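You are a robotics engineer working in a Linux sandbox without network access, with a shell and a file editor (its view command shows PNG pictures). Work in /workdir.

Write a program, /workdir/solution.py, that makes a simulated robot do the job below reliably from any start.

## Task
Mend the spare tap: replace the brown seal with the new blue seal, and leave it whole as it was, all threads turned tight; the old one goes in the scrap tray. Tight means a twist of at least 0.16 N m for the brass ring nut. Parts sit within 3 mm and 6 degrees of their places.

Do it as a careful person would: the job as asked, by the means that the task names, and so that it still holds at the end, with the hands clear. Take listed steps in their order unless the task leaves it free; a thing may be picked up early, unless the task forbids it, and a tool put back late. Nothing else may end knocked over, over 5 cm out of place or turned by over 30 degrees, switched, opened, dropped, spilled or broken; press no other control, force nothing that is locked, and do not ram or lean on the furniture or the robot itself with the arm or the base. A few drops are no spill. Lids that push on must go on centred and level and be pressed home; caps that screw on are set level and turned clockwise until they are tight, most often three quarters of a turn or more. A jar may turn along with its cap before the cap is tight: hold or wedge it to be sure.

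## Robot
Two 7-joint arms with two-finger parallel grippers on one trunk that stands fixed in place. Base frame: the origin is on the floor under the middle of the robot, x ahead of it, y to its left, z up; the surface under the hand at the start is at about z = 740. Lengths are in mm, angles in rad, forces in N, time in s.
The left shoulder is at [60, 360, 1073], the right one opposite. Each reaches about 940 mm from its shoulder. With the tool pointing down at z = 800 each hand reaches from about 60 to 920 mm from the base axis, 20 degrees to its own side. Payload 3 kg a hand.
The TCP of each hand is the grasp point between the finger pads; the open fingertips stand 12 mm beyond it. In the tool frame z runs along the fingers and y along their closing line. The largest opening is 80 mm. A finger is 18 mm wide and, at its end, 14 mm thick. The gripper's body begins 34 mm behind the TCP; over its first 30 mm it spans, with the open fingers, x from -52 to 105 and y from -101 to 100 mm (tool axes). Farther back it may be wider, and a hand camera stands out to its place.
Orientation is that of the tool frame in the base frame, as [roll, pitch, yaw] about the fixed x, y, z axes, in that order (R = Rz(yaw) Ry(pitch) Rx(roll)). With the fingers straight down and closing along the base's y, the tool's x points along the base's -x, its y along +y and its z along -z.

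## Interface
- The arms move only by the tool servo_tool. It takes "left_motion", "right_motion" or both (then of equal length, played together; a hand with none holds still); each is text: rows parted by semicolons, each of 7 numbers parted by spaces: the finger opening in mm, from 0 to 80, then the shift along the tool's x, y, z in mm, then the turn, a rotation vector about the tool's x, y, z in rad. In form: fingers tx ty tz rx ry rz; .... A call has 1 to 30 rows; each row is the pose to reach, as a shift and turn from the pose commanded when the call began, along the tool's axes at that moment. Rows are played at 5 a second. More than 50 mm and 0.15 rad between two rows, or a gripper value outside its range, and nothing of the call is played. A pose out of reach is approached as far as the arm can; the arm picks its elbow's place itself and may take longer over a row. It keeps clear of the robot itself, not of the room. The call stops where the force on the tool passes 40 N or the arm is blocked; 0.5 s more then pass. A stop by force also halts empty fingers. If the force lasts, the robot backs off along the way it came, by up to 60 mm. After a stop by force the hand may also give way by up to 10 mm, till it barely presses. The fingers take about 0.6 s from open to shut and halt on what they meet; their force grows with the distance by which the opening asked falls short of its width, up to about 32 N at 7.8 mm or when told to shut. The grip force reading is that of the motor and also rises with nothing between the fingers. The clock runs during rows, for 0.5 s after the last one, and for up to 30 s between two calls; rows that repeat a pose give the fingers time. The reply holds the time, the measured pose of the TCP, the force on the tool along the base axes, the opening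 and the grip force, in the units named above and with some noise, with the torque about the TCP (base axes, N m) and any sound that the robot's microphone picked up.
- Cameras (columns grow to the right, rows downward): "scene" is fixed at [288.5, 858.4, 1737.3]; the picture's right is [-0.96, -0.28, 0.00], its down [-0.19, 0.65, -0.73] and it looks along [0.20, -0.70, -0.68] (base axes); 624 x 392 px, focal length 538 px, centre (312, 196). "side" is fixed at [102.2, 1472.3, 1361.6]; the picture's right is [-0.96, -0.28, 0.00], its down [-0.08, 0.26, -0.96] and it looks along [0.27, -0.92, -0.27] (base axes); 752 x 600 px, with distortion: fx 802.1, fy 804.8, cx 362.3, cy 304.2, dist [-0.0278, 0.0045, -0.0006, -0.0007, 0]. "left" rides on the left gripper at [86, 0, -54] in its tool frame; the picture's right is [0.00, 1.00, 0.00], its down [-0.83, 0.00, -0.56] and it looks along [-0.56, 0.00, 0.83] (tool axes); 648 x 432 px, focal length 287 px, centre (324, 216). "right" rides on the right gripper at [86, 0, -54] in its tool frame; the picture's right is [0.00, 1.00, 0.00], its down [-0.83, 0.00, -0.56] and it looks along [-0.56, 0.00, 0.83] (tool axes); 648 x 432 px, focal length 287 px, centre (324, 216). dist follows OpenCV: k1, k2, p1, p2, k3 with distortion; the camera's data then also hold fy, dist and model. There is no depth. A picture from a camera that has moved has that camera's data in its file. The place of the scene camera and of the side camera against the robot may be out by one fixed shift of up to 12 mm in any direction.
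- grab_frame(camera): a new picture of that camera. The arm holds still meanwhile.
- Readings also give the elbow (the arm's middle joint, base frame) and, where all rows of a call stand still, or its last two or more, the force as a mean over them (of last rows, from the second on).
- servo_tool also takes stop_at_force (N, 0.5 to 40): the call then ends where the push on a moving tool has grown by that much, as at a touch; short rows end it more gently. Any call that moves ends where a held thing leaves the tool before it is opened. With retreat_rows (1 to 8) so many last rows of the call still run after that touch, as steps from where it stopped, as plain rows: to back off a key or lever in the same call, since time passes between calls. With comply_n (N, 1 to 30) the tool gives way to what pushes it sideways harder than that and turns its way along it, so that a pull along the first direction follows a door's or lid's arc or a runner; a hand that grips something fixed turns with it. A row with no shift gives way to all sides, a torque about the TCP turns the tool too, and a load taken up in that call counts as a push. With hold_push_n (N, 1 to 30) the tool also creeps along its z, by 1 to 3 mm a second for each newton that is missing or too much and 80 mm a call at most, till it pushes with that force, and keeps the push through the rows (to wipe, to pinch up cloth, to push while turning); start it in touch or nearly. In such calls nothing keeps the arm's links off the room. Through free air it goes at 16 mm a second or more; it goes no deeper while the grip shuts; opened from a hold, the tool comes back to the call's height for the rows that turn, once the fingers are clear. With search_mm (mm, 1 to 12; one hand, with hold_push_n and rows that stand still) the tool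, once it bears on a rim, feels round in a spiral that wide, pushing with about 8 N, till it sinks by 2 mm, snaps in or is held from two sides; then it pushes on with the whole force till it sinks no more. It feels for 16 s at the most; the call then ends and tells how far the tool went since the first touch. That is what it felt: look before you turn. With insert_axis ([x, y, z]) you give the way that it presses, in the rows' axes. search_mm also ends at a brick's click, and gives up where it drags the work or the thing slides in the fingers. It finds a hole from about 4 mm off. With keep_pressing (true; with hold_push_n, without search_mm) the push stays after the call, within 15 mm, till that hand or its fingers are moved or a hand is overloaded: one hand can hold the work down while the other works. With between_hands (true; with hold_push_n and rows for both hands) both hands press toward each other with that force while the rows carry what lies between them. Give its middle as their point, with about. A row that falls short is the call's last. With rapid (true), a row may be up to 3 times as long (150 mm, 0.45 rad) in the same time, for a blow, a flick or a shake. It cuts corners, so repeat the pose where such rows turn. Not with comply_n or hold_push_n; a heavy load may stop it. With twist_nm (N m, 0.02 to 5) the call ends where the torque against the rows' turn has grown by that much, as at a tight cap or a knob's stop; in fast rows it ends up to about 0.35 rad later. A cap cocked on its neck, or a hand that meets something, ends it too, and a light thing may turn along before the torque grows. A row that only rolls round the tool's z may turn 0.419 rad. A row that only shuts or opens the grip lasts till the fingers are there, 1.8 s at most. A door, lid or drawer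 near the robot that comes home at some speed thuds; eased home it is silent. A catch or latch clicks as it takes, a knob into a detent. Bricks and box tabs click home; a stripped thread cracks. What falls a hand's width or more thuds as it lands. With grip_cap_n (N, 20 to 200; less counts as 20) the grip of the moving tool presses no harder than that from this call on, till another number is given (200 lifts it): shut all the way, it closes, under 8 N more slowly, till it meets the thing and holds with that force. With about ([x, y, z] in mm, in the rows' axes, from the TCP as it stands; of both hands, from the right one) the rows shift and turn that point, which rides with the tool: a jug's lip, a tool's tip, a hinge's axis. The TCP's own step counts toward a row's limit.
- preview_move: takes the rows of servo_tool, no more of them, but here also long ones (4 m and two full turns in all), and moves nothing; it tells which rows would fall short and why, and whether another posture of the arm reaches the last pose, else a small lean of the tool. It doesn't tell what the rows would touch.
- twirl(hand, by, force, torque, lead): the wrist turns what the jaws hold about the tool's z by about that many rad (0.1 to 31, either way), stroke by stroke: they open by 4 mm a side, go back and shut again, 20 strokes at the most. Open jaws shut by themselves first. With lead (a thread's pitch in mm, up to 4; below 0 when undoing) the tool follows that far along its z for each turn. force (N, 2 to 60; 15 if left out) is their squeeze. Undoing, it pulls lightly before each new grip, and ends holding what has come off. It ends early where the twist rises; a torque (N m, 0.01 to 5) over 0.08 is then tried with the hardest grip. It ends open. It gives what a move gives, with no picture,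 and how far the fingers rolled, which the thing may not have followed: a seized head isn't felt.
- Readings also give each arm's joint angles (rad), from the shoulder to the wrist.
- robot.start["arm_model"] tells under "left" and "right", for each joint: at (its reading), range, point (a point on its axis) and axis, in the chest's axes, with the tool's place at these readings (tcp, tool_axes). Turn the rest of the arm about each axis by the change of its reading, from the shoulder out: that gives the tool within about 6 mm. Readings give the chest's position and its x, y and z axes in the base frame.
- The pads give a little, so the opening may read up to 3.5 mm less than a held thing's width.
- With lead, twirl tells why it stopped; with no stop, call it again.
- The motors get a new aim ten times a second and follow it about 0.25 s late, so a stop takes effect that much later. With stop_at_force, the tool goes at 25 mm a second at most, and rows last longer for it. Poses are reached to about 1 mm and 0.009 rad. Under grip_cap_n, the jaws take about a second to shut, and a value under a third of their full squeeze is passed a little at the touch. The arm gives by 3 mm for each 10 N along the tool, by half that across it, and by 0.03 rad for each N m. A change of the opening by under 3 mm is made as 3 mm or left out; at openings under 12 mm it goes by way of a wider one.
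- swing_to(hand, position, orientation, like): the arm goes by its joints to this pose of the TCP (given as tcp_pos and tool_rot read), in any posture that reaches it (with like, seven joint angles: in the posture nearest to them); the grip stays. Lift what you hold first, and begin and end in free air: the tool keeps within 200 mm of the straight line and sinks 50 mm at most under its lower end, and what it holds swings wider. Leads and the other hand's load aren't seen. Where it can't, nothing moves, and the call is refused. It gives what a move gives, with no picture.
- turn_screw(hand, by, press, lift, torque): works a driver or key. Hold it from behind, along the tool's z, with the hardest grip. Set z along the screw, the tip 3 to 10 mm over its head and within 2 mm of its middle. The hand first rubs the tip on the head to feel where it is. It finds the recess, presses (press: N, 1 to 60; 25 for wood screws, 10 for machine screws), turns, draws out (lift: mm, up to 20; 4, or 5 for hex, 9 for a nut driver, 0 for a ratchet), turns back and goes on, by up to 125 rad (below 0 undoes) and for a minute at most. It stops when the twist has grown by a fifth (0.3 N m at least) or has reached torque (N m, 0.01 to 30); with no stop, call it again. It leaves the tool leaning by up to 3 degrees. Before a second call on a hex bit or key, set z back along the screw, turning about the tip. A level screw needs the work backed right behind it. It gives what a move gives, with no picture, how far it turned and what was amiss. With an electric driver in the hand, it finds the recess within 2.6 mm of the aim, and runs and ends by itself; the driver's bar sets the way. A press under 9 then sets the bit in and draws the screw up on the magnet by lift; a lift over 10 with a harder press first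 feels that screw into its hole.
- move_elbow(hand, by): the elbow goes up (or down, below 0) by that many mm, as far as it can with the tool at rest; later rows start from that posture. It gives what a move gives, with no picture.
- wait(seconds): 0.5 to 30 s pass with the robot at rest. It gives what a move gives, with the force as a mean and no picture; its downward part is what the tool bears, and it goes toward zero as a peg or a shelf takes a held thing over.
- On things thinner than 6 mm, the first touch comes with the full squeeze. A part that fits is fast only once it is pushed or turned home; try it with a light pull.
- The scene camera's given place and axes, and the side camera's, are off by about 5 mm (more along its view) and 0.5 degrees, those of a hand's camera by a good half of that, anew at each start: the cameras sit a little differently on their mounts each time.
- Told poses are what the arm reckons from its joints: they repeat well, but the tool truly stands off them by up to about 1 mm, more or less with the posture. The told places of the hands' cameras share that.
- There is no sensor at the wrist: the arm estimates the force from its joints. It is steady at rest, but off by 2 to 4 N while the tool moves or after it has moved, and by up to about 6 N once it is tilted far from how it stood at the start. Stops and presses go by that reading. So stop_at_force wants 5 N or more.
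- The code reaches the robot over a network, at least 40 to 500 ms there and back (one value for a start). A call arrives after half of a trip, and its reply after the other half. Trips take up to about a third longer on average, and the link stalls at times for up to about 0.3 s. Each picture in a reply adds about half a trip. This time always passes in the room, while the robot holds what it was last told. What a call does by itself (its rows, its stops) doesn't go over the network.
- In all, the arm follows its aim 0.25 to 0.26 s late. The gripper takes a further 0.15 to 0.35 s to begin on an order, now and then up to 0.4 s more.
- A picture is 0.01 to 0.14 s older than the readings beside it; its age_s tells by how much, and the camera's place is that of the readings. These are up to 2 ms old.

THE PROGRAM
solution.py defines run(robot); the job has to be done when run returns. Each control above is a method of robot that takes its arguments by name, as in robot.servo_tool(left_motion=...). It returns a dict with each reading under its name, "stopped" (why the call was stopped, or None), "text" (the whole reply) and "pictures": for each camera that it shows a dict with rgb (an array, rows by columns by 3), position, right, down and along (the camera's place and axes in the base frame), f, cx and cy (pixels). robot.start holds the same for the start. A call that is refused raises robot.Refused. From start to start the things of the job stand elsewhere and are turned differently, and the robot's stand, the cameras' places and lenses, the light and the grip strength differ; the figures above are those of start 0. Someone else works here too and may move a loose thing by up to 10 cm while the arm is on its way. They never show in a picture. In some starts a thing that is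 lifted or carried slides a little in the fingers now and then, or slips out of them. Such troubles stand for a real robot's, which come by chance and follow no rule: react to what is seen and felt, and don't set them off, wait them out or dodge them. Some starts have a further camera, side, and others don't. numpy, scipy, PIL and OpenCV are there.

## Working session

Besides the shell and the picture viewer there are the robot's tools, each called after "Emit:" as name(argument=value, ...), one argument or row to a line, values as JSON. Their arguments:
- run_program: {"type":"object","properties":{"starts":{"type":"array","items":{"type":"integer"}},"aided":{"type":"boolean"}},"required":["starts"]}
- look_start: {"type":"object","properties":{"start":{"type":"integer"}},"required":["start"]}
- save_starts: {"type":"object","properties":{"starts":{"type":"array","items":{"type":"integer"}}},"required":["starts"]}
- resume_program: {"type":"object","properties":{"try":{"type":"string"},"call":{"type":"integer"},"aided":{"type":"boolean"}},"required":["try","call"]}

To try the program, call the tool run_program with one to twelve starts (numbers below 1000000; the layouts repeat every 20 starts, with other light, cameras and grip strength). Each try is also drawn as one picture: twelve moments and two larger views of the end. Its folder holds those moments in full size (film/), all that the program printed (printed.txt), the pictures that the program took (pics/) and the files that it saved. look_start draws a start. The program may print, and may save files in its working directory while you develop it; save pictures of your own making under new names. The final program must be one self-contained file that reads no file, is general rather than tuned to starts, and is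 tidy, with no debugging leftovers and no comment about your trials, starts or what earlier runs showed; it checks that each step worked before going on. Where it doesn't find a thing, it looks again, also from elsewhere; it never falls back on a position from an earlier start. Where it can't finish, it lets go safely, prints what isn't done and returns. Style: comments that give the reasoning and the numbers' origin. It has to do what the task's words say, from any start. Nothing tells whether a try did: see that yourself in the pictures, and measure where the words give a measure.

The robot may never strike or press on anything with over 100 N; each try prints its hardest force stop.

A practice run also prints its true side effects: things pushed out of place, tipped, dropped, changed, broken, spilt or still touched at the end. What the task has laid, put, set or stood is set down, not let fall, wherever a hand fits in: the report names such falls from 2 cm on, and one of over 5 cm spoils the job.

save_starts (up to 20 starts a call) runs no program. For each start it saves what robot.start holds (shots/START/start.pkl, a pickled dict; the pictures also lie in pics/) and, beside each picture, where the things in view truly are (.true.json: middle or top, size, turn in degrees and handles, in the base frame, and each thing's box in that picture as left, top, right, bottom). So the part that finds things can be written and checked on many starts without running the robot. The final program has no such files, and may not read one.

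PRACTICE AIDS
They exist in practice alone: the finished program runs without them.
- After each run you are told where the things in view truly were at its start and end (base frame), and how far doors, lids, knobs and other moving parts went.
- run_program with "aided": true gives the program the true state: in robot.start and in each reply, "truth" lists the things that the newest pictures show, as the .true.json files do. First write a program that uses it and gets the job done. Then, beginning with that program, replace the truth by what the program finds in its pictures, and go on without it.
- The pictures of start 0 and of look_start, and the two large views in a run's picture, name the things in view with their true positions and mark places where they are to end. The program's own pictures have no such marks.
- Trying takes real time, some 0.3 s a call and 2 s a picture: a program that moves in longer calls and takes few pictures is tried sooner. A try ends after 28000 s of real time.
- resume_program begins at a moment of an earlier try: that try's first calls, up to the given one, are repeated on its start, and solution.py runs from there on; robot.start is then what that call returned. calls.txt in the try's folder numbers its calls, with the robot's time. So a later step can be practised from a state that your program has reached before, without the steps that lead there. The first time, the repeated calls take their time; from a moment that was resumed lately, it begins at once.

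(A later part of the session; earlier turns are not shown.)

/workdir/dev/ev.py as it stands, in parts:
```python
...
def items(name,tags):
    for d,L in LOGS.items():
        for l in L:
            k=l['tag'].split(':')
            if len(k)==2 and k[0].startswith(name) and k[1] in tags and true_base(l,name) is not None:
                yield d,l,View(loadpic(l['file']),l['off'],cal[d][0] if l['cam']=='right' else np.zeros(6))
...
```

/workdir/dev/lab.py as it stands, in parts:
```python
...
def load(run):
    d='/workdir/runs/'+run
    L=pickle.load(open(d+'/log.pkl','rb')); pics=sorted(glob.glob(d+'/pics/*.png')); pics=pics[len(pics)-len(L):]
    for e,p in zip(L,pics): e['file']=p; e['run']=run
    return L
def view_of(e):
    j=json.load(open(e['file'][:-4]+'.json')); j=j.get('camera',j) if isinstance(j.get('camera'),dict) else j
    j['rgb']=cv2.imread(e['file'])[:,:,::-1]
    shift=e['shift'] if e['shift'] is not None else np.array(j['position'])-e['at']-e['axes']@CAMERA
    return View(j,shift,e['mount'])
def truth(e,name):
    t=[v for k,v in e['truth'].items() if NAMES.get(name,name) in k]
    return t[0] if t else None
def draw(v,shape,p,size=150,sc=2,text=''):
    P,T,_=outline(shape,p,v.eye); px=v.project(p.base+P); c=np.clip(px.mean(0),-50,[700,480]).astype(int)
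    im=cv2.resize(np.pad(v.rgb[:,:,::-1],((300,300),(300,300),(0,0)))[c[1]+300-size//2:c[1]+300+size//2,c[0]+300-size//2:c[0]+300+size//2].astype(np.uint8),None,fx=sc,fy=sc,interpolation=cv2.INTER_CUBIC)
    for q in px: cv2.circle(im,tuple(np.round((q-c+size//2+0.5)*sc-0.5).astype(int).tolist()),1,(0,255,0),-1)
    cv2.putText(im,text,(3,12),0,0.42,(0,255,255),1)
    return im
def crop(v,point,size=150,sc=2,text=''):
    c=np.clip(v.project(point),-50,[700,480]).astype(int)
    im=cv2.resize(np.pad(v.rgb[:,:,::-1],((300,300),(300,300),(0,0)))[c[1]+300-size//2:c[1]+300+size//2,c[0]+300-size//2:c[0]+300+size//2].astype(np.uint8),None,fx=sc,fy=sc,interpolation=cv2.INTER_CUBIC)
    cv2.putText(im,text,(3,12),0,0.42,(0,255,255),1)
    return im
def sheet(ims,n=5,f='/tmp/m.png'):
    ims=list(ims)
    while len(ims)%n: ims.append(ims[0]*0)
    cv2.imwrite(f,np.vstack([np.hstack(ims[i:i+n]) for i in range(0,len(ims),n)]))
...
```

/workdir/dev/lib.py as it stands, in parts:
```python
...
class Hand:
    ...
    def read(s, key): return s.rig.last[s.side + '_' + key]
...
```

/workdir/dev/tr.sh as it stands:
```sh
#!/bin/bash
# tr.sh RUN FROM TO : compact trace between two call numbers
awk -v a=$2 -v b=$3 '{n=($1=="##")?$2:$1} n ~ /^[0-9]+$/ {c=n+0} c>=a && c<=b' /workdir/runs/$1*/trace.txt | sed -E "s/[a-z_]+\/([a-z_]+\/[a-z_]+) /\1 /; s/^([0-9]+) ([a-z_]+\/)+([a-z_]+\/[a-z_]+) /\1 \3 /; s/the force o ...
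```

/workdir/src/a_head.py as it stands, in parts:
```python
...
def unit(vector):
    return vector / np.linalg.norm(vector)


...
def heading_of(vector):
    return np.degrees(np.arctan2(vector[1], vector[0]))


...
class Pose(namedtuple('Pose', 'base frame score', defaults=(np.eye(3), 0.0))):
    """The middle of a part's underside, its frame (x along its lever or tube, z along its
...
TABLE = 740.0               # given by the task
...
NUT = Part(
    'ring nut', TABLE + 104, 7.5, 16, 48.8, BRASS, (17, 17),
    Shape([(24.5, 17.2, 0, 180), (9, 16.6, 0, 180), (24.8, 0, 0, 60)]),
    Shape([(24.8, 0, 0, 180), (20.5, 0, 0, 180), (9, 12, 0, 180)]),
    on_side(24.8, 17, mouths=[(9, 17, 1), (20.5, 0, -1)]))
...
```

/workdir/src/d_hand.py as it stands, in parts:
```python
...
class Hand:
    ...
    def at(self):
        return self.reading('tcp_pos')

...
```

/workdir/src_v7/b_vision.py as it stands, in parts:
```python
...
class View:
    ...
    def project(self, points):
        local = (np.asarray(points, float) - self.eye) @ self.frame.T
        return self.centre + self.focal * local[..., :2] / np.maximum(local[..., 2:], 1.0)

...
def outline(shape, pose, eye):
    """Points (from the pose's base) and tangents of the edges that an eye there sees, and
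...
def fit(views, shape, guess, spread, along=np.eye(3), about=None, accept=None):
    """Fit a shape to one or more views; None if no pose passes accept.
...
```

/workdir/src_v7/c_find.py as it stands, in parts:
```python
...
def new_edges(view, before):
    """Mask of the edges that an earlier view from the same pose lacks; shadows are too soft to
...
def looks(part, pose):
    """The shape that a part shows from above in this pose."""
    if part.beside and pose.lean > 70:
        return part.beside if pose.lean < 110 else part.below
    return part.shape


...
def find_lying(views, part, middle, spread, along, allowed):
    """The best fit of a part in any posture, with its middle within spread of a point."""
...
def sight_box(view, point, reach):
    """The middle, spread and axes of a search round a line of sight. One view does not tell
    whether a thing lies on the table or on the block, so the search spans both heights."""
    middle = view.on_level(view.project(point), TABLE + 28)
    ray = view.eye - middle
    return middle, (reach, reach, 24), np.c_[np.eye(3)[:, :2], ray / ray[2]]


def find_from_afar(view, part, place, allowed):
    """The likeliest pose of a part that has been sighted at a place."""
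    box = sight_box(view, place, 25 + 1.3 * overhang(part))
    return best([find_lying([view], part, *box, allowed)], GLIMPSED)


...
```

```bash
cd /workdir && cat src/b_vision.py src/d_hand.py
```

```text
# --------------------------------------------------------------------------
# Vision: every part is round, so it is found by fitting its circular edges.
# --------------------------------------------------------------------------

FINE, COARSE = 0.8, 1.6     # blur in px for measuring an edge and for finding it
EDGE_FLOOR = 0.3            # gradients below this are wood grain or noise
GRID_LIMIT = 30000          # poses per search, about half a second
SEEN = 0.4                  # a part in plain view scores 0.5 to 0.9, bare wood under 0.3
GLIMPSED = 0.3              # enough for a closer look, or with a colour that nothing else has
PLAIN = 0.55                # no other posture will beat a fit as good as this


class View:
    """One picture of a hand camera, with the camera's corrected pose."""

    def __init__(self, picture, shift, mount):
        self.rgb = np.asarray(picture['rgb'], np.float32)
        self.focal = float(picture['f'])
        self.centre = np.array([picture['cx'], picture['cy']]) - 0.5
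        self.told_eye = np.array(picture['position'], float)
        self.told_frame = np.array([picture[k] for k in ('right', 'down', 'along')], float)
        self.fields = {}
        self.post = None                # the middle of the top of a post that hides things
        self.place(shift, mount)

    def place(self, shift, mount):
        """shift: told camera place against the TCP readings (base axes);
        mount: how the camera sits off its mount (3 mm values, 3 rad values)."""
        self.eye = self.told_eye - shift + mount[:3] @ self.told_frame
        self.frame = Rotation.from_rotvec(mount[3:]).as_matrix().T @ self.told_frame

    def project(self, points):
        local = (np.asarray(points, float) - self.eye) @ self.frame.T
        return self.centre + self.focal * local[..., :2] / np.maximum(local[..., 2:], 1.0)

    def on_level(self, pixels, z):
        """Where the rays of these pixels meet the height z."""
        flat = (np.asarray(pixels, float) - self.centre) / self.focal
        rays = flat @ self.frame[:2] + self.frame[2]
        return self.eye + rays * (z - self.eye[2]) / np.minimum(rays[..., 2:], -1e-3)

    def shows(self, points):
        """Which points are in the picture, and not behind the post."""
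        pixels = self.project(points)
        inside = np.all((pixels > 1) & (pixels < np.array(self.rgb.shape[1::-1]) - 2), axis=-1)
        if self.post is None:
            return inside
        rays, gaps = self.eye - points, self.post - points
        nearest = (gaps * rays)[..., :2].sum(-1) / (rays[..., :2] ** 2).sum(-1)
        share = np.clip(nearest, 0, gaps[..., 2] / rays[..., 2])
        return inside & ((share < 0) | (apart(gaps, share[..., None] * rays) > POST_RADIUS))

    def edges(self, blur):
        """Colour gradient as (cos 2a, sin 2a, 1) * strength, so that its sign does not matter."""
        if blur not in self.fields:
            soft = cv2.GaussianBlur(np.sqrt(self.rgb + 8), (0, 0), blur)
            gx, gy = cv2.Sobel(soft, -1, 1, 0) / 8, cv2.Sobel(soft, -1, 0, 1) / 8
            xx, yy, xy = (gx * gx).mean(2), (gy * gy).mean(2), (gx * gy).mean(2)
            self.fields[blur] = np.dstack([xx - yy, 2 * xy, xx + yy])
        return self.fields[blur]

    def crossing(self, points, tangents):
        """Pixels of points on an edge, and the edge's normals in the picture."""
        pixels = self.project(points)
        along = self.project(points + 0.1 * tangents) - pixels
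        along /= np.linalg.norm(along, axis=-1, keepdims=True) + 1e-9
        return pixels, along[..., ::-1] * [1, -1]

    def support(self, points, tangents, blur=FINE, floor=EDGE_FLOOR):
        """Per point: 1 on a clear edge of the right direction, 0 on a blank, -1 on one across."""
        pixels, normals = self.crossing(points, tangents)
        field = sample(self.edges(blur), pixels)
        return across(field, normals) / (field[..., 2] + floor ** 2)

    def nearest_edge(self, pixels, normals, reach):
        """Per point: the distance in pixels to the best edge along its normal, and its merit."""
        steps = np.arange(-reach - 0.5, reach + 0.6, 0.5)
        field = sample(self.edges(FINE), pixels[:, None] + steps[:, None] * normals[:, None])
        power = np.sqrt(np.maximum(across(field, normals[:, None]), 0))
        before, here, after = power[:, :-2], power[:, 1:-1], power[:, 2:]
        merit = ((here >= before) & (here > after)) * here / (here + EDGE_FLOOR)
        merit /= 1 + (steps[1:-1] / reach) ** 2
        vertex = 0.25 * (before - after) / np.minimum(before - 2 * here + after, -1e-6)
        best = np.arange(len(merit)), merit.argmax(1)
        return np.c_[steps[1:-1][best[1]] + np.clip(vertex[best], -0.25, 0.25), merit[best]]

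    def colour(self, points):
        return np.median(sample(self.rgb, self.project(points[self.shows(points)])), axis=0)


def sample(image, pixels):
    """Bilinear look-up for any array of pixels (remap wants them as a small 2-D grid)."""
    flat = pixels.reshape(-1, 2).astype(np.float32)
    grid = np.vstack([flat, np.zeros((1024 - len(flat) % 1024, 2), np.float32)])
    values = cv2.remap(image, grid.reshape(-1, 1024, 2), None, cv2.INTER_LINEAR)
    return values.reshape(-1, image.shape[2])[:len(flat)].reshape(*pixels.shape[:-1], -1)


def across(field, normals):
    nx, ny = normals[..., 0], normals[..., 1]
    return field[..., 0] * (nx * nx - ny * ny) + field[..., 1] * 2 * nx * ny


def outline(shape, pose, eye):
    """Points (from the pose's base) and tangents of the edges that an eye there sees, and
    whether each point follows a spin about the axis: circles look the same at any spin."""
    axis, eye = pose.axis, eye - pose.base
    near = unit(np.cross(axis, np.cross(eye, axis)) + 1e-6 * pose.frame[:, 0])
    side = np.cross(axis, near)
    points, tangents, spins = [], [], []
    mouths = [(radius, height, 0, 180) for radius, height, end in shape.mouths
              if end * unit(eye - height * axis) @ axis > 0.2]
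    for radius, height, first, last in shape.circles + mouths:
        count = max(3, round((last - first) / 180 * (8 + 0.8 * radius)))
        half = np.radians(first + (last - first) * (np.arange(count) + 0.5) / count)
        angle = np.r_[half, -half][:, None]
        points.append(radius * (np.cos(angle) * near + np.sin(angle) * side) + height * axis)
        tangents.append(np.cos(angle) * side - np.sin(angle) * near)
        spins.append(np.zeros(2 * count))
    # All parts are symmetric in y; on one that lies on its side, y is counted upward.
    frame = pose.frame * [1, np.copysign(1, pose.frame[2, 1]), 1]
    for start, end, radius in shape.rods:
        start, end = frame @ start, frame @ end
        flank = radius * unit(np.cross(end - start, eye - start))
        for offset in (flank, -flank) if radius else (0,):
            points.append(np.linspace(start, end, 14) + offset)
            tangents.append(np.tile(unit(end - start), (14, 1)))
            spins.append(np.ones(14))
    return np.vstack(points), np.vstack(tangents), np.concatenate(spins)


def fit(views, shape, guess, spread, along=np.eye(3), about=None, accept=None):
    """Fit a shape to one or more views; None if no pose passes accept.

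    spread holds six half-ranges: shifts along the columns of `along` (mm), tilts about the
    first two columns of `about` (the same, unless given) and a spin about the shape's own axis
    (degrees). A grid over them finds the likely poses, the best few are drawn onto the edges by
    least squares, and the one with most support is returned.
    """
    spread, about = np.array(spread, float), along if about is None else about
    models = [(view, *outline(shape, guess, view.eye)) for view in views]
    pivot = guess.axis * np.mean([circle[1] for circle in shape.circles] or 0)

    def tilts(states):
        return Rotation.from_rotvec(np.radians(states[:, 3:5]) @ about[:, :2].T).as_matrix()

    def turned(states, vectors, spins):
        angle = np.radians(states[:, 5, None, None]) * spins[:, None]
        if spread[5]:
            round_axis = np.cross(guess.axis, vectors)
            vectors = (vectors + np.sin(angle) * round_axis
                       + (1 - np.cos(angle)) * np.cross(guess.axis, round_axis))
        return vectors @ tilts(states).transpose(0, 2, 1)

    def moved(states, points, spins):
        shifts = guess.base + pivot + states[:, :3] @ along.T
        return turned(states, points - pivot, spins) + shifts[:, None]

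    def support(states, blur, floor, every=1):
        total = 0
        for view, *model in models:
            points, tangents, spins = (values[::every] for values in model)
            where = moved(states, points, spins)
            shown = view.shows(where)
            marks = shown * view.support(where, turned(states, tangents, spins), blur, floor)
            total += marks.sum(1) / np.maximum(shown.sum(1), 0.7 * len(points))
        return total / len(models)

    def slopes(view, points, tangents, spins, state):
        """Pixels and normals of the outline, and how fast it moves across with each value."""
        where = moved(state[None], points, spins)[0]
        pixels, normals = view.crossing(where, turned(state[None], tangents, spins)[0])
        motion = view.project(moved(state + 0.1 * np.eye(6), points, spins)) - pixels
        return pixels, normals, 10 * (view.shows(where) * (motion * normals).sum(-1)).T

    def refine(state):
        stiffness = np.diag(1 / np.maximum(spread, 1e-3) ** 2)
        for reach in (3, 2, 1.5, 1.5):
            rows = []
            for model in models:
                pixels, normals, slope = slopes(*model, state)
                rows.append(np.c_[slope, model[0].nearest_edge(pixels, normals, reach)])
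            rows = np.vstack(rows)
            slope, miss, merit, step = rows[:, :6], rows[:, 6], rows[:, 7], np.zeros(6)
            for _ in range(4):
                weight = 0.3 * merit / (1 + ((miss - slope @ step) / 0.8) ** 2)
                step = np.linalg.solve(slope.T @ (slope * weight[:, None]) + stiffness,
                                       slope.T @ (weight * miss) - stiffness @ state)
            state = state + step
        return state

    def pose_of(state, score):
        spin = Rotation.from_rotvec(np.radians(state[5]) * guess.axis).as_matrix()
        return Pose(moved(state[None], np.zeros((1, 3)), np.zeros(1))[0, 0],
                    tilts(state[None])[0] @ spin @ guess.frame, score)

    # Grid steps move the outline by about 2 px, the width of a blurred edge.
    speeds = [np.sqrt((slopes(*model, np.zeros(6))[2] ** 2).mean(0)) for model in models]
    steps = spread * np.max(speeds, axis=0) / 2.0
    while np.prod(2 * np.round(steps) + 1) > GRID_LIMIT:
        steps *= 0.93
    ticks = [np.linspace(-half, half, 2 * count + 1) if count else [0.0]
             for half, count in zip(spread, np.round(steps).astype(int))]
    grid = np.stack(np.meshgrid(*ticks, indexing='ij'), -1)
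    states = grid.reshape(-1, 6)
    scores = np.concatenate([support(states[k:k + 4000], COARSE, EDGE_FLOOR / 2, 2)
                             for k in range(0, len(states), 4000)]).reshape(grid.shape[:-1])
    peaks = np.flatnonzero(scores == ndimage.maximum_filter(scores, 3))
    states = np.array([refine(states[k]) for k in peaks[np.argsort(-scores.flat[peaks])[:10]]])
    poses = map(pose_of, states, support(states, FINE, EDGE_FLOOR))
    return max(filter(accept, poses), key=lambda pose: pose.score, default=None)


# --------------------------------------------------------------------------
# Motion: absolute moves on top of servo_tool's relative rows.
# --------------------------------------------------------------------------

FINGERS_DOWN = np.diag([-1.0, 1.0, -1.0])
CAMERA = np.array([86.2, 0.0, -54.0])           # in the tool frame, from the task
CAMERA_LOOKS = np.array([-0.562, 0.0, 0.827])
AT_TCP = np.zeros(3)
MID_YAW = 72                                    # the right wrist turns from about -110 to 255
LOST_TOUCH = 'left the tool'                    # in the reason why a call stopped
REACH = 780                                     # from above the shoulder, with the fingers down
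EASY_YAWS = -95, 150                            # from the arm's heading; more swings the elbow out


def attitude(yaw, roll, tilt):
    """Tool axes. The fingers close along the heading yaw + 90 and the camera stands toward
    yaw + 180; a positive tilt raises the camera and points the fingers that way."""
    return Rotation.from_euler('ZXY', [yaw, roll, tilt], degrees=True).as_matrix() @ FINGERS_DOWN


class Hand:
    """One arm. aim and angles (yaw, roll, tilt) track the pose that it was last told."""

    def __init__(self, robot, side):
        self.robot, self.side, self.reply = robot, side, robot.start
        self.shoulder = np.array([60.0, 360.0 if side == 'left' else -360.0, 0.0])
        self.opening = min(self.gap, 80.0)
        self.load = None                # (part, its pose in the tool frame)
        self.widths = ()                # what the grip may read while the part is in it
        self.snaps = 0
        self.shifts, self.mount = [], np.zeros(6)
        self.angles = np.zeros(3)
        self.adopt()

    def reading(self, name):
        return np.array(self.reply[f'{self.side}_{name}'], float)

    @property
    def at(self):
        return self.reading('tcp_pos')

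    @property
    def axes(self):
        return Rotation.from_euler('xyz', self.reading('tool_rot')).as_matrix()

    @property
    def gap(self):
        return float(self.reading('finger_gap'))

    @property
    def misfit(self):
        """How far the gap is from any that the held part gives."""
        return min(abs(self.gap - width) for width in self.widths)

    @property
    def shift(self):
        return np.median(self.shifts, axis=0)

    @property
    def held(self):
        """Where the part in the fingers is now."""
        pose = self.load[1]
        return Pose(self.at + self.axes @ pose.base, self.axes @ pose.frame, pose.score)

    def azimuth(self, point):
        return heading_of(point - self.shoulder)

    def easy_yaws(self, point, yaws):
        """Those of these yaws that the wrist takes at a point without the elbow's help."""
        low, high = self.azimuth(point) + np.array(EASY_YAWS)
        yaws = [nearest_turn(yaw, (low + high) / 2) for yaw in yaws]
        return [yaw for yaw in yaws if low <= yaw <= high]

    def within(self, point, reach):
        """The point, drawn in toward the shoulder as far as needed."""
        way = (point - self.shoulder) * FLAT
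        return point - way * max(0, 1 - reach / np.linalg.norm(way))

    def hold(self, part, pose):
        """Note a part's pose in the fingers; they centre it along their closing line."""
        base = self.axes.T @ (pose.base - self.at)
        if part is not SPOUT:
            base[1] = 0
        self.load = part, Pose(base, self.axes.T @ pose.frame, pose.score)
        self.widths = (part.width, SQUASHED) if part in SEALS else (self.gap,)

    def centred(self, point):
        """A point, shifted level onto the middle between the fingers."""
        closing = self.axes[:, 1] * FLAT
        return point + closing * ((self.at - point) @ closing)

    def measured_angles(self):
        """The yaw is counted on past half a turn, so that the wrist never winds up."""
        angles = Rotation.from_matrix(self.axes @ FINGERS_DOWN).as_euler('ZXY', degrees=True)
        angles[0] = nearest_turn(angles[0], self.angles[0])
        return angles

    def adopt(self):
        """After a stop, or a call that moves by itself, the arm is told to stay where it is."""
        self.aim, self.angles = self.at, self.measured_angles()

    def call(self, tool, **arguments):
        """Call the robot, listen, and notice a lost load; tells why it stopped, or ''."""
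        try:
            self.reply = getattr(self.robot, tool)(**arguments)
        except self.robot.Refused as refusal:
            raise Trouble(f'the robot refused a move ({refusal})') from refusal
        self.snaps += any('snap' in line for line in self.reply['text'].splitlines()
                          if line.startswith('heard'))
        stopped = self.reply['stopped'] or ''
        if LOST_TOUCH in stopped:
            self.adopt()
        # Fingers that lose a ring beside the post shut on the post, 10 narrower, and stay in touch.
        if self.load and (LOST_TOUCH in stopped or self.misfit > 6):
            # A seal that is just squashing gives the same signs. Shutting anew tells which it was.
            load, self.load = self.load, None
            self.fingers(0)
            self.load = load
            if self.misfit > 3:
                slip, self.load = Slip(load[0], self.held), None
                raise slip
        return stopped

    def play(self, rows, **options):
        text = '; '.join(' '.join(f'{value:.4f}' for value in (self.opening, *row)) for row in rows)
        return self.call('servo_tool', **{f'{self.side}_motion': text}, **options)

    def go(self, target=None, yaw=None, roll=None, tilt=None, point=AT_TCP, step=35, turn=7.5,
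           rest=0, **options):
        """Take a point of the tool straight to a target; False if the move was stopped.

        step and turn are per row, within the limits of 50 mm and 0.15 rad. A call has at most
        22 rows of motion, which keeps its rotation vectors under half a turn.
        """
        def aimed():
            return self.aim + attitude(*self.angles) @ point

        target = aimed() if target is None else target
        goal = np.array([old if new is None else new
                         for old, new in zip(self.angles, (yaw, roll, tilt))])
        while True:
            axes, way, swing = attitude(*self.angles), target - aimed(), goal - self.angles
            count = int(np.ceil(max(np.linalg.norm(way) / step, np.linalg.norm(swing) / turn, 1)))
            shares = np.arange(1, min(count, 22) + 1) / count
            angles = [self.angles + swing * share for share in shares]
            places = [aimed() + way * share - attitude(*each) @ point
                      for share, each in zip(shares, angles)]
            rows = [[*axes.T @ (place - self.aim),
                     *Rotation.from_matrix(axes.T @ attitude(*each)).as_rotvec()]
                    for place, each in zip(places, angles)]
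            stopped = self.play(rows + rows[-1:] * rest, **options)
            if LOST_TOUCH in stopped:
                continue
            if stopped:
                if 'stop_at_force' in options and np.linalg.norm(swing) < 1 < np.linalg.norm(way):
                    self.aim = self.aim + unit(way) * ((self.at - self.aim) @ unit(way))
                else:
                    self.adopt()
                return False
            self.aim, self.angles = places[-1], angles[-1]
            if count <= 22:
                return True

    def travel(self, target=None, yaw=None, roll=None, tilt=None, **options):
        """A move through free air, which has to arrive."""
        if not self.go(target, yaw, roll, tilt, **options):
            raise Trouble(f'the {self.side} hand met something on its way')
        miss, askew = self.at - self.aim, self.measured_angles() - self.angles
        if np.linalg.norm(miss) > 8 or np.abs(askew).max() > 4:
            self.adopt()
            raise Trouble(f'the {self.side} hand cannot reach its goal')
        # The arm scatters by about 0.7 mm and 0.3 degrees; the rest is drift in the tracking.
        self.aim = self.aim + miss * max(0, 1 - 0.7 / (np.linalg.norm(miss) + 1e-6))
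        self.angles = self.angles + askew - np.clip(askew, -0.3, 0.3)

    def swing(self, target, yaw, tilt, point=AT_TCP):
        """Travel high up by the joints, into the posture nearest to that of the start.

        Rows let the elbow creep sideways with each turn of the hand, until goals are out of reach.
        """
        self.rise(HIGH)
        axes = attitude(yaw, 0, tilt)
        self.call('swing_to', hand=self.side, position=(target - axes @ point).tolist(),
                  orientation=Rotation.from_matrix(axes).as_euler('xyz').tolist(),
                  like=list(self.robot.start[f'{self.side}_joint angles']))
        self.angles[0] = yaw
        self.adopt()
        self.travel(target, yaw, 0, tilt, point=point)

    def orbit(self, axis, yaw):
        """Turn to a yaw about an upright axis that runs through this point."""
        centre = at_height(axis, self.aim[2])
        self.travel(centre, yaw, point=attitude(*self.angles).T @ (centre - self.aim))

    def rise(self, z):
        """Go straight up to at least z; False if that was stopped."""
        return self.aim[2] >= z or self.go(at_height(self.aim, z), step=20)

    def feel(self, z, enough=None, force=6, step=3):
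        """Go up or down toward z until a touch, and tell the height reached.

        The force estimate jumps by a few N in motion, so a touch short of `enough` only
        counts once it has been felt twice in the same place.
        """
        enough, way = z if enough is None else enough, np.sign(z - self.aim[2])
        for _ in range(6):
            before = self.at[2]
            if (self.go(at_height(self.aim, z), step=step, stop_at_force=force)
                    or way * (self.at[2] - enough) >= 0 or abs(self.at[2] - before) < 1.5):
                break
        return self.at[2]

    def search(self, push):
        """Let the arm feel round for the hole that the held part has just missed."""
        self.play([np.zeros(6)] * 5, hold_push_n=push, search_mm=4,
                  insert_axis=(self.axes.T @ -UP).tolist())
        self.adopt()

    def fingers(self, opening):
        """Open (letting go) or shut the fingers, and tell the gap."""
        self.opening = opening
        if opening:
            self.load = None
        self.go(rest=2)
        return self.gap

    def view(self):
        """A picture. The told camera place and the TCP readings differ by a fixed shift."""
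        picture = self.robot.grab_frame(camera=self.side)['pictures'][self.side]
        self.shifts.append(np.array(picture['position']) - self.at - self.axes @ CAMERA)
        return View(picture, self.shift, self.mount)

    def look_at(self, target, distance, yaw, tilt=0):
        self.travel(target, yaw, 0, tilt, point=CAMERA + distance * CAMERA_LOOKS, turn=6, step=25)
        return self.view()

    def look_down(self, place, yaw):
        """A wide view from 250 over the table, as near to a place as is easy to reach."""
        self.rise(CLEAR)
        self.travel(at_height(self.within(place, REACH - 80), TABLE + 250), yaw, 0, 22)
        return self.view()

    def look_round(self, target, turn=0):
        """Two slanting views from either side of the arm, with the fingers above the stem."""
        self.rise(CLEAR)
        height, views = max(target[2] + 150, STEM_TOP + 95) - target[2], []
        for side in (turn - 55, turn + 55):
            eye = target + height * (UP - 0.6 * toward(self.azimuth(target) + side))
            eye = self.within(eye, REACH - 110)
            slant = np.degrees(np.arcsin(-CAMERA_LOOKS[0]) - np.arctan2(apart(eye, target), height))
            self.travel(eye, heading_of(target - eye), 0, slant, point=CAMERA, turn=6, step=25)
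            views.append(self.view())
        return views

    def check_load(self):
        """See whether the held part has slid: a few mm, or a few degrees about the pads."""
        part = self.load[0]
        if self.gap < part.width - 5:           # a squashed seal is no circle
            return
        view, belief, along = self.view(), self.held, level(self.angles[0])
        if part is SPOUT:
            # It turns in the pads at a light touch, but it fills the picture.
            seen = fit([view], HELD_SPOUT, belief, (4, 1.5, 6, 2, 8, 0), along)
            if seen.score < SEEN:
                seen = best(fit([view], HELD_SPOUT, belief.turned(self.at, angle * along[:, 1]),
                                (4, 1.5, 6, 2, 8, 0), along) for angle in (-8, 8, 16, 24, 32))
            self.hold(part, seen or belief)
        else:
            spread = (4, 1.5, 6, 2, 8, 8 if part.shape.rods else 0)
            self.hold(part, confirm(view, part.shape, belief, spread, along))

    def carry(self, target, heading=None, **options):
        """Take the held part's underside to a target, upright."""
        self.travel(target, *self.righting(heading), point=self.load[1].base, **options)

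    def lower(self, z, enough=None, force=6):
        """Feel the held part's underside down toward z, and tell the height that it reached."""
        depth = self.at[2] - self.held.base[2]
        return self.feel(z + depth, (z if enough is None else enough) + depth, force) - depth

    def righting(self, heading=None):
        """The yaw, roll and tilt that set the held part upright, and toward a heading if given."""
        pose = self.load[1]
        x, y, z = FINGERS_DOWN @ pose.axis
        roll, tilt = np.degrees([np.arctan2(y, np.hypot(x, z)), np.arctan2(-x, z)])
        if heading is None:
            return self.angles[0], roll, tilt
        yaw = heading - heading_of(attitude(0, roll, tilt) @ pose.frame[:, 0])
        return nearest_turn(yaw, MID_YAW), roll, tilt
```

```bash
cd /workdir && cat > dev/n1.py <<'EOF'
exec(open('/workdir/dev/lab.py').read())
L=load('101_start70')
by={e['n']:e for e in L}
print([(e['n'],e['tag'][-50:]) for e in L if 205<=e['n']<=234])
ims=[]
for n in (211,213,215,221,223,225):
    if n not in by: continue
    e=by[n]; t=truth(e,'ring nut'); v=view_of(e)
    print(n,t)
    if not t: continue
    c=np.array(t['centre'],float)
    best_=None
    for h in range(0,360,30):
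        fr=Rotation.from_euler('ZYX',[h,0,90],True).as_matrix()
        g=Pose(c-8.5*fr[:,2],fr)
        p=fit([v],NUT.beside,g,(3,3,3,3,15,3),np.eye(3),fr)
        if best_ is None or p.score>best_.score: best_=p
    print(n,best_.score,best_.base,heading_of(best_.axis),best_.lean)
    ims+=[crop(v,c,90,3,str(n)),draw(v,NUT.beside,best_,90,3,'%.2f'%best_.score)]
sheet(ims,4)
EOF
python dev/n1.py
```

```text
[(209, 'p/_lo/locate/look_on_bench/sightings/overview/view'), (211, 'iment/flip/_lo/locate/look_on_bench/look_down/view'), (213, 'ment/flip/_lo/locate/look_on_bench/look_round/view'), (215, 'ment/flip/_lo/locate/look_on_bench/look_round/view'), (219, 'p/_lo/locate/look_on_bench/sightings/overview/view'), (221, 'iment/flip/_lo/locate/look_on_bench/look_down/view'), (223, 'ment/flip/_lo/locate/look_on_bench/look_round/view'), (225, 'ment/flip/_lo/locate/look_on_bench/look_round/view'), (228, 'iment/flip/_lo/locate/look_on_bench/look_down/view'), (230, 'ment/flip/_lo/locate/look_on_bench/look_round/view'), (232, 'ment/flip/_lo/locate/look_on_bench/look_round/view')]
211 {'name': 'brass ring nut', 'centre': [427.0, -203.0, 765.0], 'size': [50.0, 50.0, 17.0], 'yaw': -134.0, 'tilt': 90, 'foot_top_z': [730.0, 800.0]}
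211 0.5240288204137533 [ 432.3 -208.5  765.3] 134.1473273770398 90.17640900497133
213 {'name': 'brass ring nut', 'centre': [427.0, -203.0, 765.0], 'size': [50.0, 50.0, 17.0], 'yaw': -134.0, 'tilt': 90, 'foot_top_z': [730.0, 800.0]}
213 0.512036375263538 [ 419.7 -195.2  765.8] -44.88226848272678 90.32157899731152
215 {'name': 'brass ring nut', 'centre': [427.0, -203.0, 765.0], 'size': [50.0, 50.0, 17.0], 'yaw': -134.0, 'tilt': 90, 'foot_top_z': [730.0, 800.0]}
215 0.6163765918663876 [ 421.  -197.3  764.9] -44.991393552517046 89.26452109181623
221 {'name': 'brass ring nut', 'centre': [427.0, -203.0, 765.0], 'size': [50.0, 50.0, 17.0], 'yaw': -134.0, 'tilt': 90, 'foot_top_z': [730.0, 800.0]}
221 0.5251194481672137 [ 420.3 -196.8  764.7] -44.915799554973056 89.53114300031726
223 {'name': 'brass ring nut', 'centre': [427.0, -203.0, 765.0], 'size': [50.0, 50.0, 17.0], 'yaw': -134.0, 'tilt': 90, 'foot_top_z': [730.0, 800.0]}
223 0.5209088965058899 [ 419.6 -195.7  765.5] -46.624883320516055 90.51486788824435
225 {'name': 'brass ring nut', 'centre': [427.0, -203.0, 765.0], 'size': [50.0, 50.0, 17.0], 'yaw': -134.0, 'tilt': 90, 'foot_top_z': [730.0, 800.0]}
225 0.607281602409997 [ 420.8 -197.1  765.3] -44.88360499182872 89.25587889372768
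```

View /tmp/m.png

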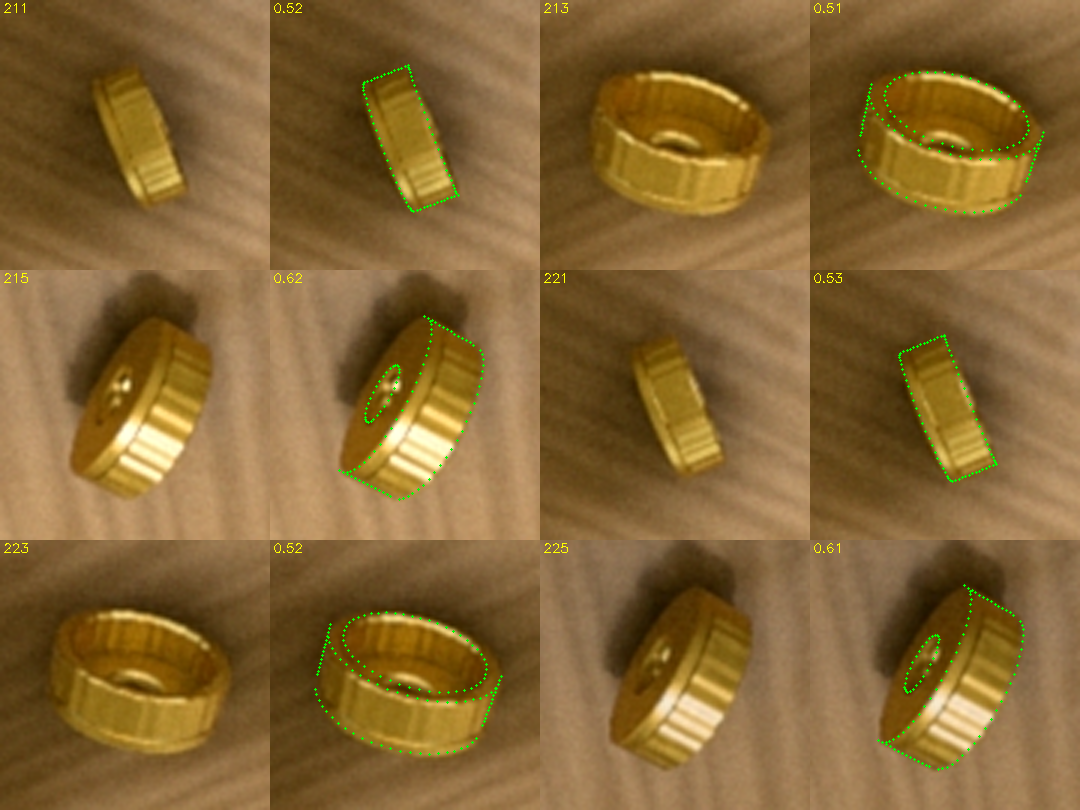

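```bash
cd /workdir && cat > dev/n2.py <<'EOF'
exec(open('/workdir/dev/lab.py').read())
L=load('101_start70')
by={e['n']:e for e in L}
print([(e['n'],e['tag'][-40:]) for e in L if 'overview' in e['tag']])
ims=[cv2.imread(by[n]['file']) for n in (209,219,228,230)]
sheet(ims,2)
print({k:(v['centre'],v['size'],v['yaw']) for k,v in by[228]['truth'].items()})
EOF
python dev/n2.py; dev/tr.sh 101_start70 205 240 200; cat dev/x_flip.py
```

```text
[(61, 'te/look_on_bench/sightings/overview/view'), (84, 'te/look_on_bench/sightings/overview/view'), (110, 'te/look_on_bench/sightings/overview/view'), (186, 'te/look_on_bench/sightings/overview/view'), (209, 'te/look_on_bench/sightings/overview/view'), (219, 'te/look_on_bench/sightings/overview/view')]
205 flip/rise r t460 [-268.9 -188.8 945.6] [-44.9 0.3 56.1] F [0.5 0.7 -0.8] gap 78.2 E215,-258,1342 
206 swing/rise r t462 [-268.8 -189.4 1005.3] [-44.9 0.4 56.1] F [0. 0.2 -1. ] gap 78.2 E185,-291,1367 
207 overview/swing r t466 [-135.9 -279.8 1084. ] [0. -0. 26.1] F [1.7 -1.3 0.6] gap 78.2 E221,-350,1356 {'position': [598.0951616539529, -329.66143140281065, 1083.6775286466266], 'orientation': [3.141
208 swing/travel r t468 [-135.8 -279.8 1083. ] [-0.1 -0. 26.1] F [0.7 -1.2 -0.7] gap 78.2 E221,-350,1356 
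209 overview/view PIC right
210 look_down/travel r t470 [-307.7 -154.5 989.4] [23. 0.1 21.8] F [0.3 -0.4 0.1] gap 78.2 E100,-336,1395 
211 look_down/view PIC right
212 look_round/travel r t486 [-348.2 -130.9 918.5] [-32.2 0.1 3.2] F [1. -0.5 0.9] gap 78.2 E54,-338,1398 
213 look_round/view PIC right
214 look_round/travel r t491 [-318.8 -199.1 918.4] [78.3 -0. 2.9] F [0.7 0.9 1. ] gap 78.2 E65,-355,1399 
215 look_round/view PIC right
216 swing/rise r t523 [-319.5 -199.5 1004.5] [78.1 0.1 2.9] F [-0.7 0.7 1.3] gap 78.2 E2,-375,1393 
217 overview/swing r t526 [-176.1 30.4 1083.5] [-0. -0.2 26.2] F [-0.3 -0.5 2.1] gap 78.2 E248,-269,1324 {'position': [558.645157123621, -19.828941183014493, 1083.6775286466266], 'orientation': [3.141
218 swing/travel r t527 [-175. 29.5 1083.5] [0.1 0.3 25.9] F [0.7 -0.1 1.2] gap 78.2 E245,-270,1326 
219 overview/view PIC right
220 look_down/travel r t530 [-305.2 -155.5 988.8] [23. 0.1 21.5] F [1.5 0.6 2.2] gap 78.2 E101,-338,1396 
221 look_down/view PIC right
222 look_round/travel r t546 [-345.4 -129.4 919.3] [-32.1 0.1 3. ] F [-0.2 -0.2 0.4] gap 78.2 E57,-338,1399 
223 look_round/view PIC right
224 look_round/travel r t551 [-316.8 -196.7 918.8] [78.3 -0.2 3.2] F [0.6 0.8 0.8] gap 78.2 E67,-356,1398 
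225 look_round/view PIC right
226 look_down/rise r t582 [-317.4 -197.3 944.3] [78.2 -0.1 3.1] F [-1.2 1.1 0.7] gap 78.2 E45,-362,1398 
227 look_down/travel r t586 [4. -137.5 989.5] [14.3 -0.1 22. ] F [0.2 0.5 1.1] gap 78.2 E353,-283,1193 
228 look_down/view PIC right
229 look_round/travel r t597 [32.7 -83.7 932.8] [-17.9 0.3 -5.4] F [0.3 0.1 -0.2] gap 78.2 E309,-263,1260 
230 look_round/view PIC right
231 look_round/travel r t600 [55.3 -174.3 933.1] [46.2 -0. -6. ] F [-0.4 0.7 -0.4] gap 78.2 E324,-330,1261 
232 look_round/view PIC right
 @232 ring nut at [112. -111. 747.] err [426.2 42.4 -12.6] lean 51/90 head 78/-134 score 0.61
233 swing/rise r t624 [55. -173.7 1004.1] [46.1 0.1 -5.5] F [1.2 0.1 -0.9] gap 69.2 E311,-330,1279 
Traceback (most recent call last):
 File "solution.py", line 743, in call
 self.reply = getattr(self.robot, tool)(**arguments)
 ~~~~~~~~~~~~~~~~~~~~~~~~~^^^^^^^^^^^^^
 File "solution.py", line 1812, in f
 r = getattr(s.r, tool)(**kw); _S['n'] += 1
Refused: it found no way there; nothing moved

The above exception was the direct cause of the following exception:

Traceback (most recent call last):
 File "solution.py", line 1880, in run
 else: _resume(spy)
 ~~~~~~~^^^^^
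 File "solution.py", line 1887, in _resume
 if 'experiment' in globals(): return experiment(job, spy)
 ~~~~~~~~~~^^^^^^^^^^
 File "solution.py", line 1917, in experiment
 flip(job, part)
 ~~~~^^^^^^^^^^^
 File "solution.py", line 1902, in flip
 hand.swing(at_height(grip, HIGH), yaw, 0)
 ~~~~~~~~~~^^^^^^^^^^^^^^^^^^^^^^^^^^^^^^^
 File "solution.py", line 821, in swing
 self.call('swing_to', hand=self.side, position=(target - axes @ point).tolist(),
 ~~~~~~~~~^^^^^^^^^^^^^^^^^^^^^^^^^^^^^^^^^^^^^^^^^^^^^^^^^^^^^^^^^^^^^^^^^^^^^^^
 File "solution.py", line 745, in call
 raise Trouble(f'the robot refused a move ({refusal})') from refusal
<run_path>.Trouble: the robot refused a move (it found no way there; nothing moved)
t=624 calls=233


def flip(job, part):
    hand = job.right
    for _ in range(2):
        pose = job.locate(part)
        if pose.lean > 135: return
        yaw = -45 if pose.lean < 30 else nearest_turn(heading_of(pose.axis) + 180, 0)
        grip = pose.at(0, 0, part.face[1] / 2) - 5 * attitude(yaw, 0, -30)[:, 2]
        if pose.lean > 30: yaw = nearest_turn(yaw + 180, 45); grip = pose.at(0, 0, part.face[1] / 2)
        hand.opening = part.width + 20
        hand.swing(at_height(grip, HIGH), yaw, 0)
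        hand.travel(grip + 40 * UP, tilt=-30)
        job.grasp(hand, part, pose, max(grip[2], TABLE + 17), leeway=4)
        hand.rise(TABLE + 65); hand.travel(tilt=56, turn=5); hand.feel(TABLE + 21)
        job.where[part.name] = hand.held
        hand.fingers(78); hand.go(hand.aim + 45 * toward(yaw) + 5 * UP, step=8); hand.rise(CLEAR)


def experiment(job, spy):
    global ATTEMPTS
    ATTEMPTS = 4
    hand = job.right
    for part in PARTS:
        job.fetch(part, hand)
        job.put_aside(hand)
        flip(job, part)
        _S['states'][_S['n']] = ('flipped ' + part.name, _dump(job))
        print('flipped at call', _S['n'])
        try: job.take_off(part); print(part.name, 'parked')
        except Trouble as t: print('TROUBLE', t); return
PARTS = [DOME, NUT]Traceback (most recent call last):
  File "/workdir/dev/n2.py", line 7, in <module>
    print({k:(v['centre'],v['size'],v['yaw']) for k,v in by[228]['truth'].items()})
              ~^^^^^^^^^^
KeyError: 'centre'
```

View /tmp/m.png

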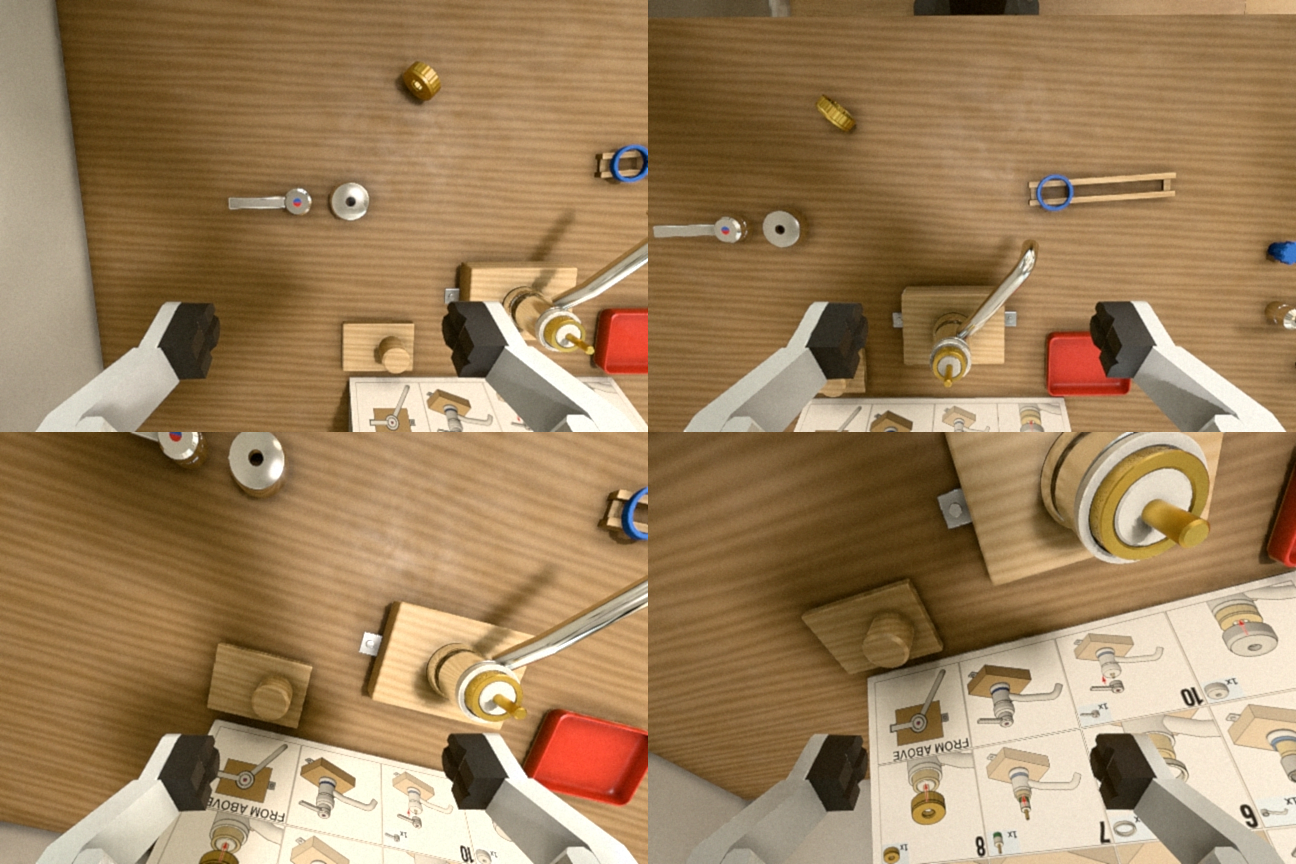

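```bash
cd /workdir && cat > dev/n3.py <<'EOF'
exec(open('/workdir/dev/lab.py').read())
L=load('101_start70'); by={e['n']:e for e in L}
L0=load('088_start70'); first=[e for e in L0 if e['tag'].startswith('survey') and 'overview' in e['tag']]
part=NUT; ims=[]
for ovn,dn,a,b in ((219,228,230,232),(219,221,223,225),(209,211,213,215)):
    now=view_of(by[ovn]); before=min((view_of(e) for e in first),key=lambda w:np.linalg.norm(w.eye-now.eye))
    mask=new_edges(now,before); marks=KDTree(np.argwhere(mask)[:,::-1])
    if dn==228:
        im=now.rgb[:,:,::-1].astype(np.uint8).copy(); im[mask]=(0,255,0); cv2.imwrite('/tmp/mask.png',cv2.resize(im,None,fx=1.6,fy=1.6))
    def allowed(shape,pose):
        points=pose.base+outline(shape,pose,now.eye)[0]
        return np.mean(marks.query(now.project(points))[0]<4)>0.6 and min(pose.base[2],*points[:,2])>TABLE-8
    v=view_of(by[dn]); views=[view_of(by[a]),view_of(by[b])]
    place=np.array([734+112,-50-111,755.]) if dn==228 else np.array([427,-203,755.])
    t0=time.time()
    rough=find_from_afar(v,part,place,allowed)
    print(dn,rough and (rough.base,rough.lean,rough.score),time.time()-t0)
    if not rough: continue
    fine=find_lying(views,part,*sight_box(v,rough.at(0,0,8),10),allowed)
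    print('  ',fine.base,fine.lean,fine.score,[unit(w.eye-fine.base)@fine.axis for w in views],time.time()-t0)
    ims+=[draw(v,looks(part,rough),rough,110,3,'%.2f'%rough.score)]+[draw(w,looks(part,fine),fine,110,3,'%.2f'%fine.score) for w in views]
sheet(ims,3)
EOF
python dev/n3.py
```

```text
228 (array([ 857.6, -160.6,  767.6]), np.float64(120.13071320001539), np.float64(0.757201766314153)) 8.591352701187134
   [ 843.7 -157.4  750.5] 50.894225572865366 0.5912554834981215 [np.float64(0.06144644969213921), np.float64(0.18587382704443595)] 32.61135935783386
221 (array([ 420.3, -197.1,  762. ]), np.float64(89.3530646177003), np.float64(0.507927644526615)) 12.36336612701416
   [ 420.6 -195.9  764.4] 90.60239026355607 0.5020398042120944 [np.float64(-0.4751414181011484), np.float64(0.3115534337662667)] 47.78051733970642
211 (array([ 429.9, -211.3,  763.6]), np.float64(90.2514989958978), np.float64(0.5286199741008877)) 11.808983564376831
   [ 433.2 -209.   764.4] 91.62231424343824 0.500352186910884 [np.float64(0.4987927468941668), np.float64(-0.28060066050192123)] 49.50818657875061
```

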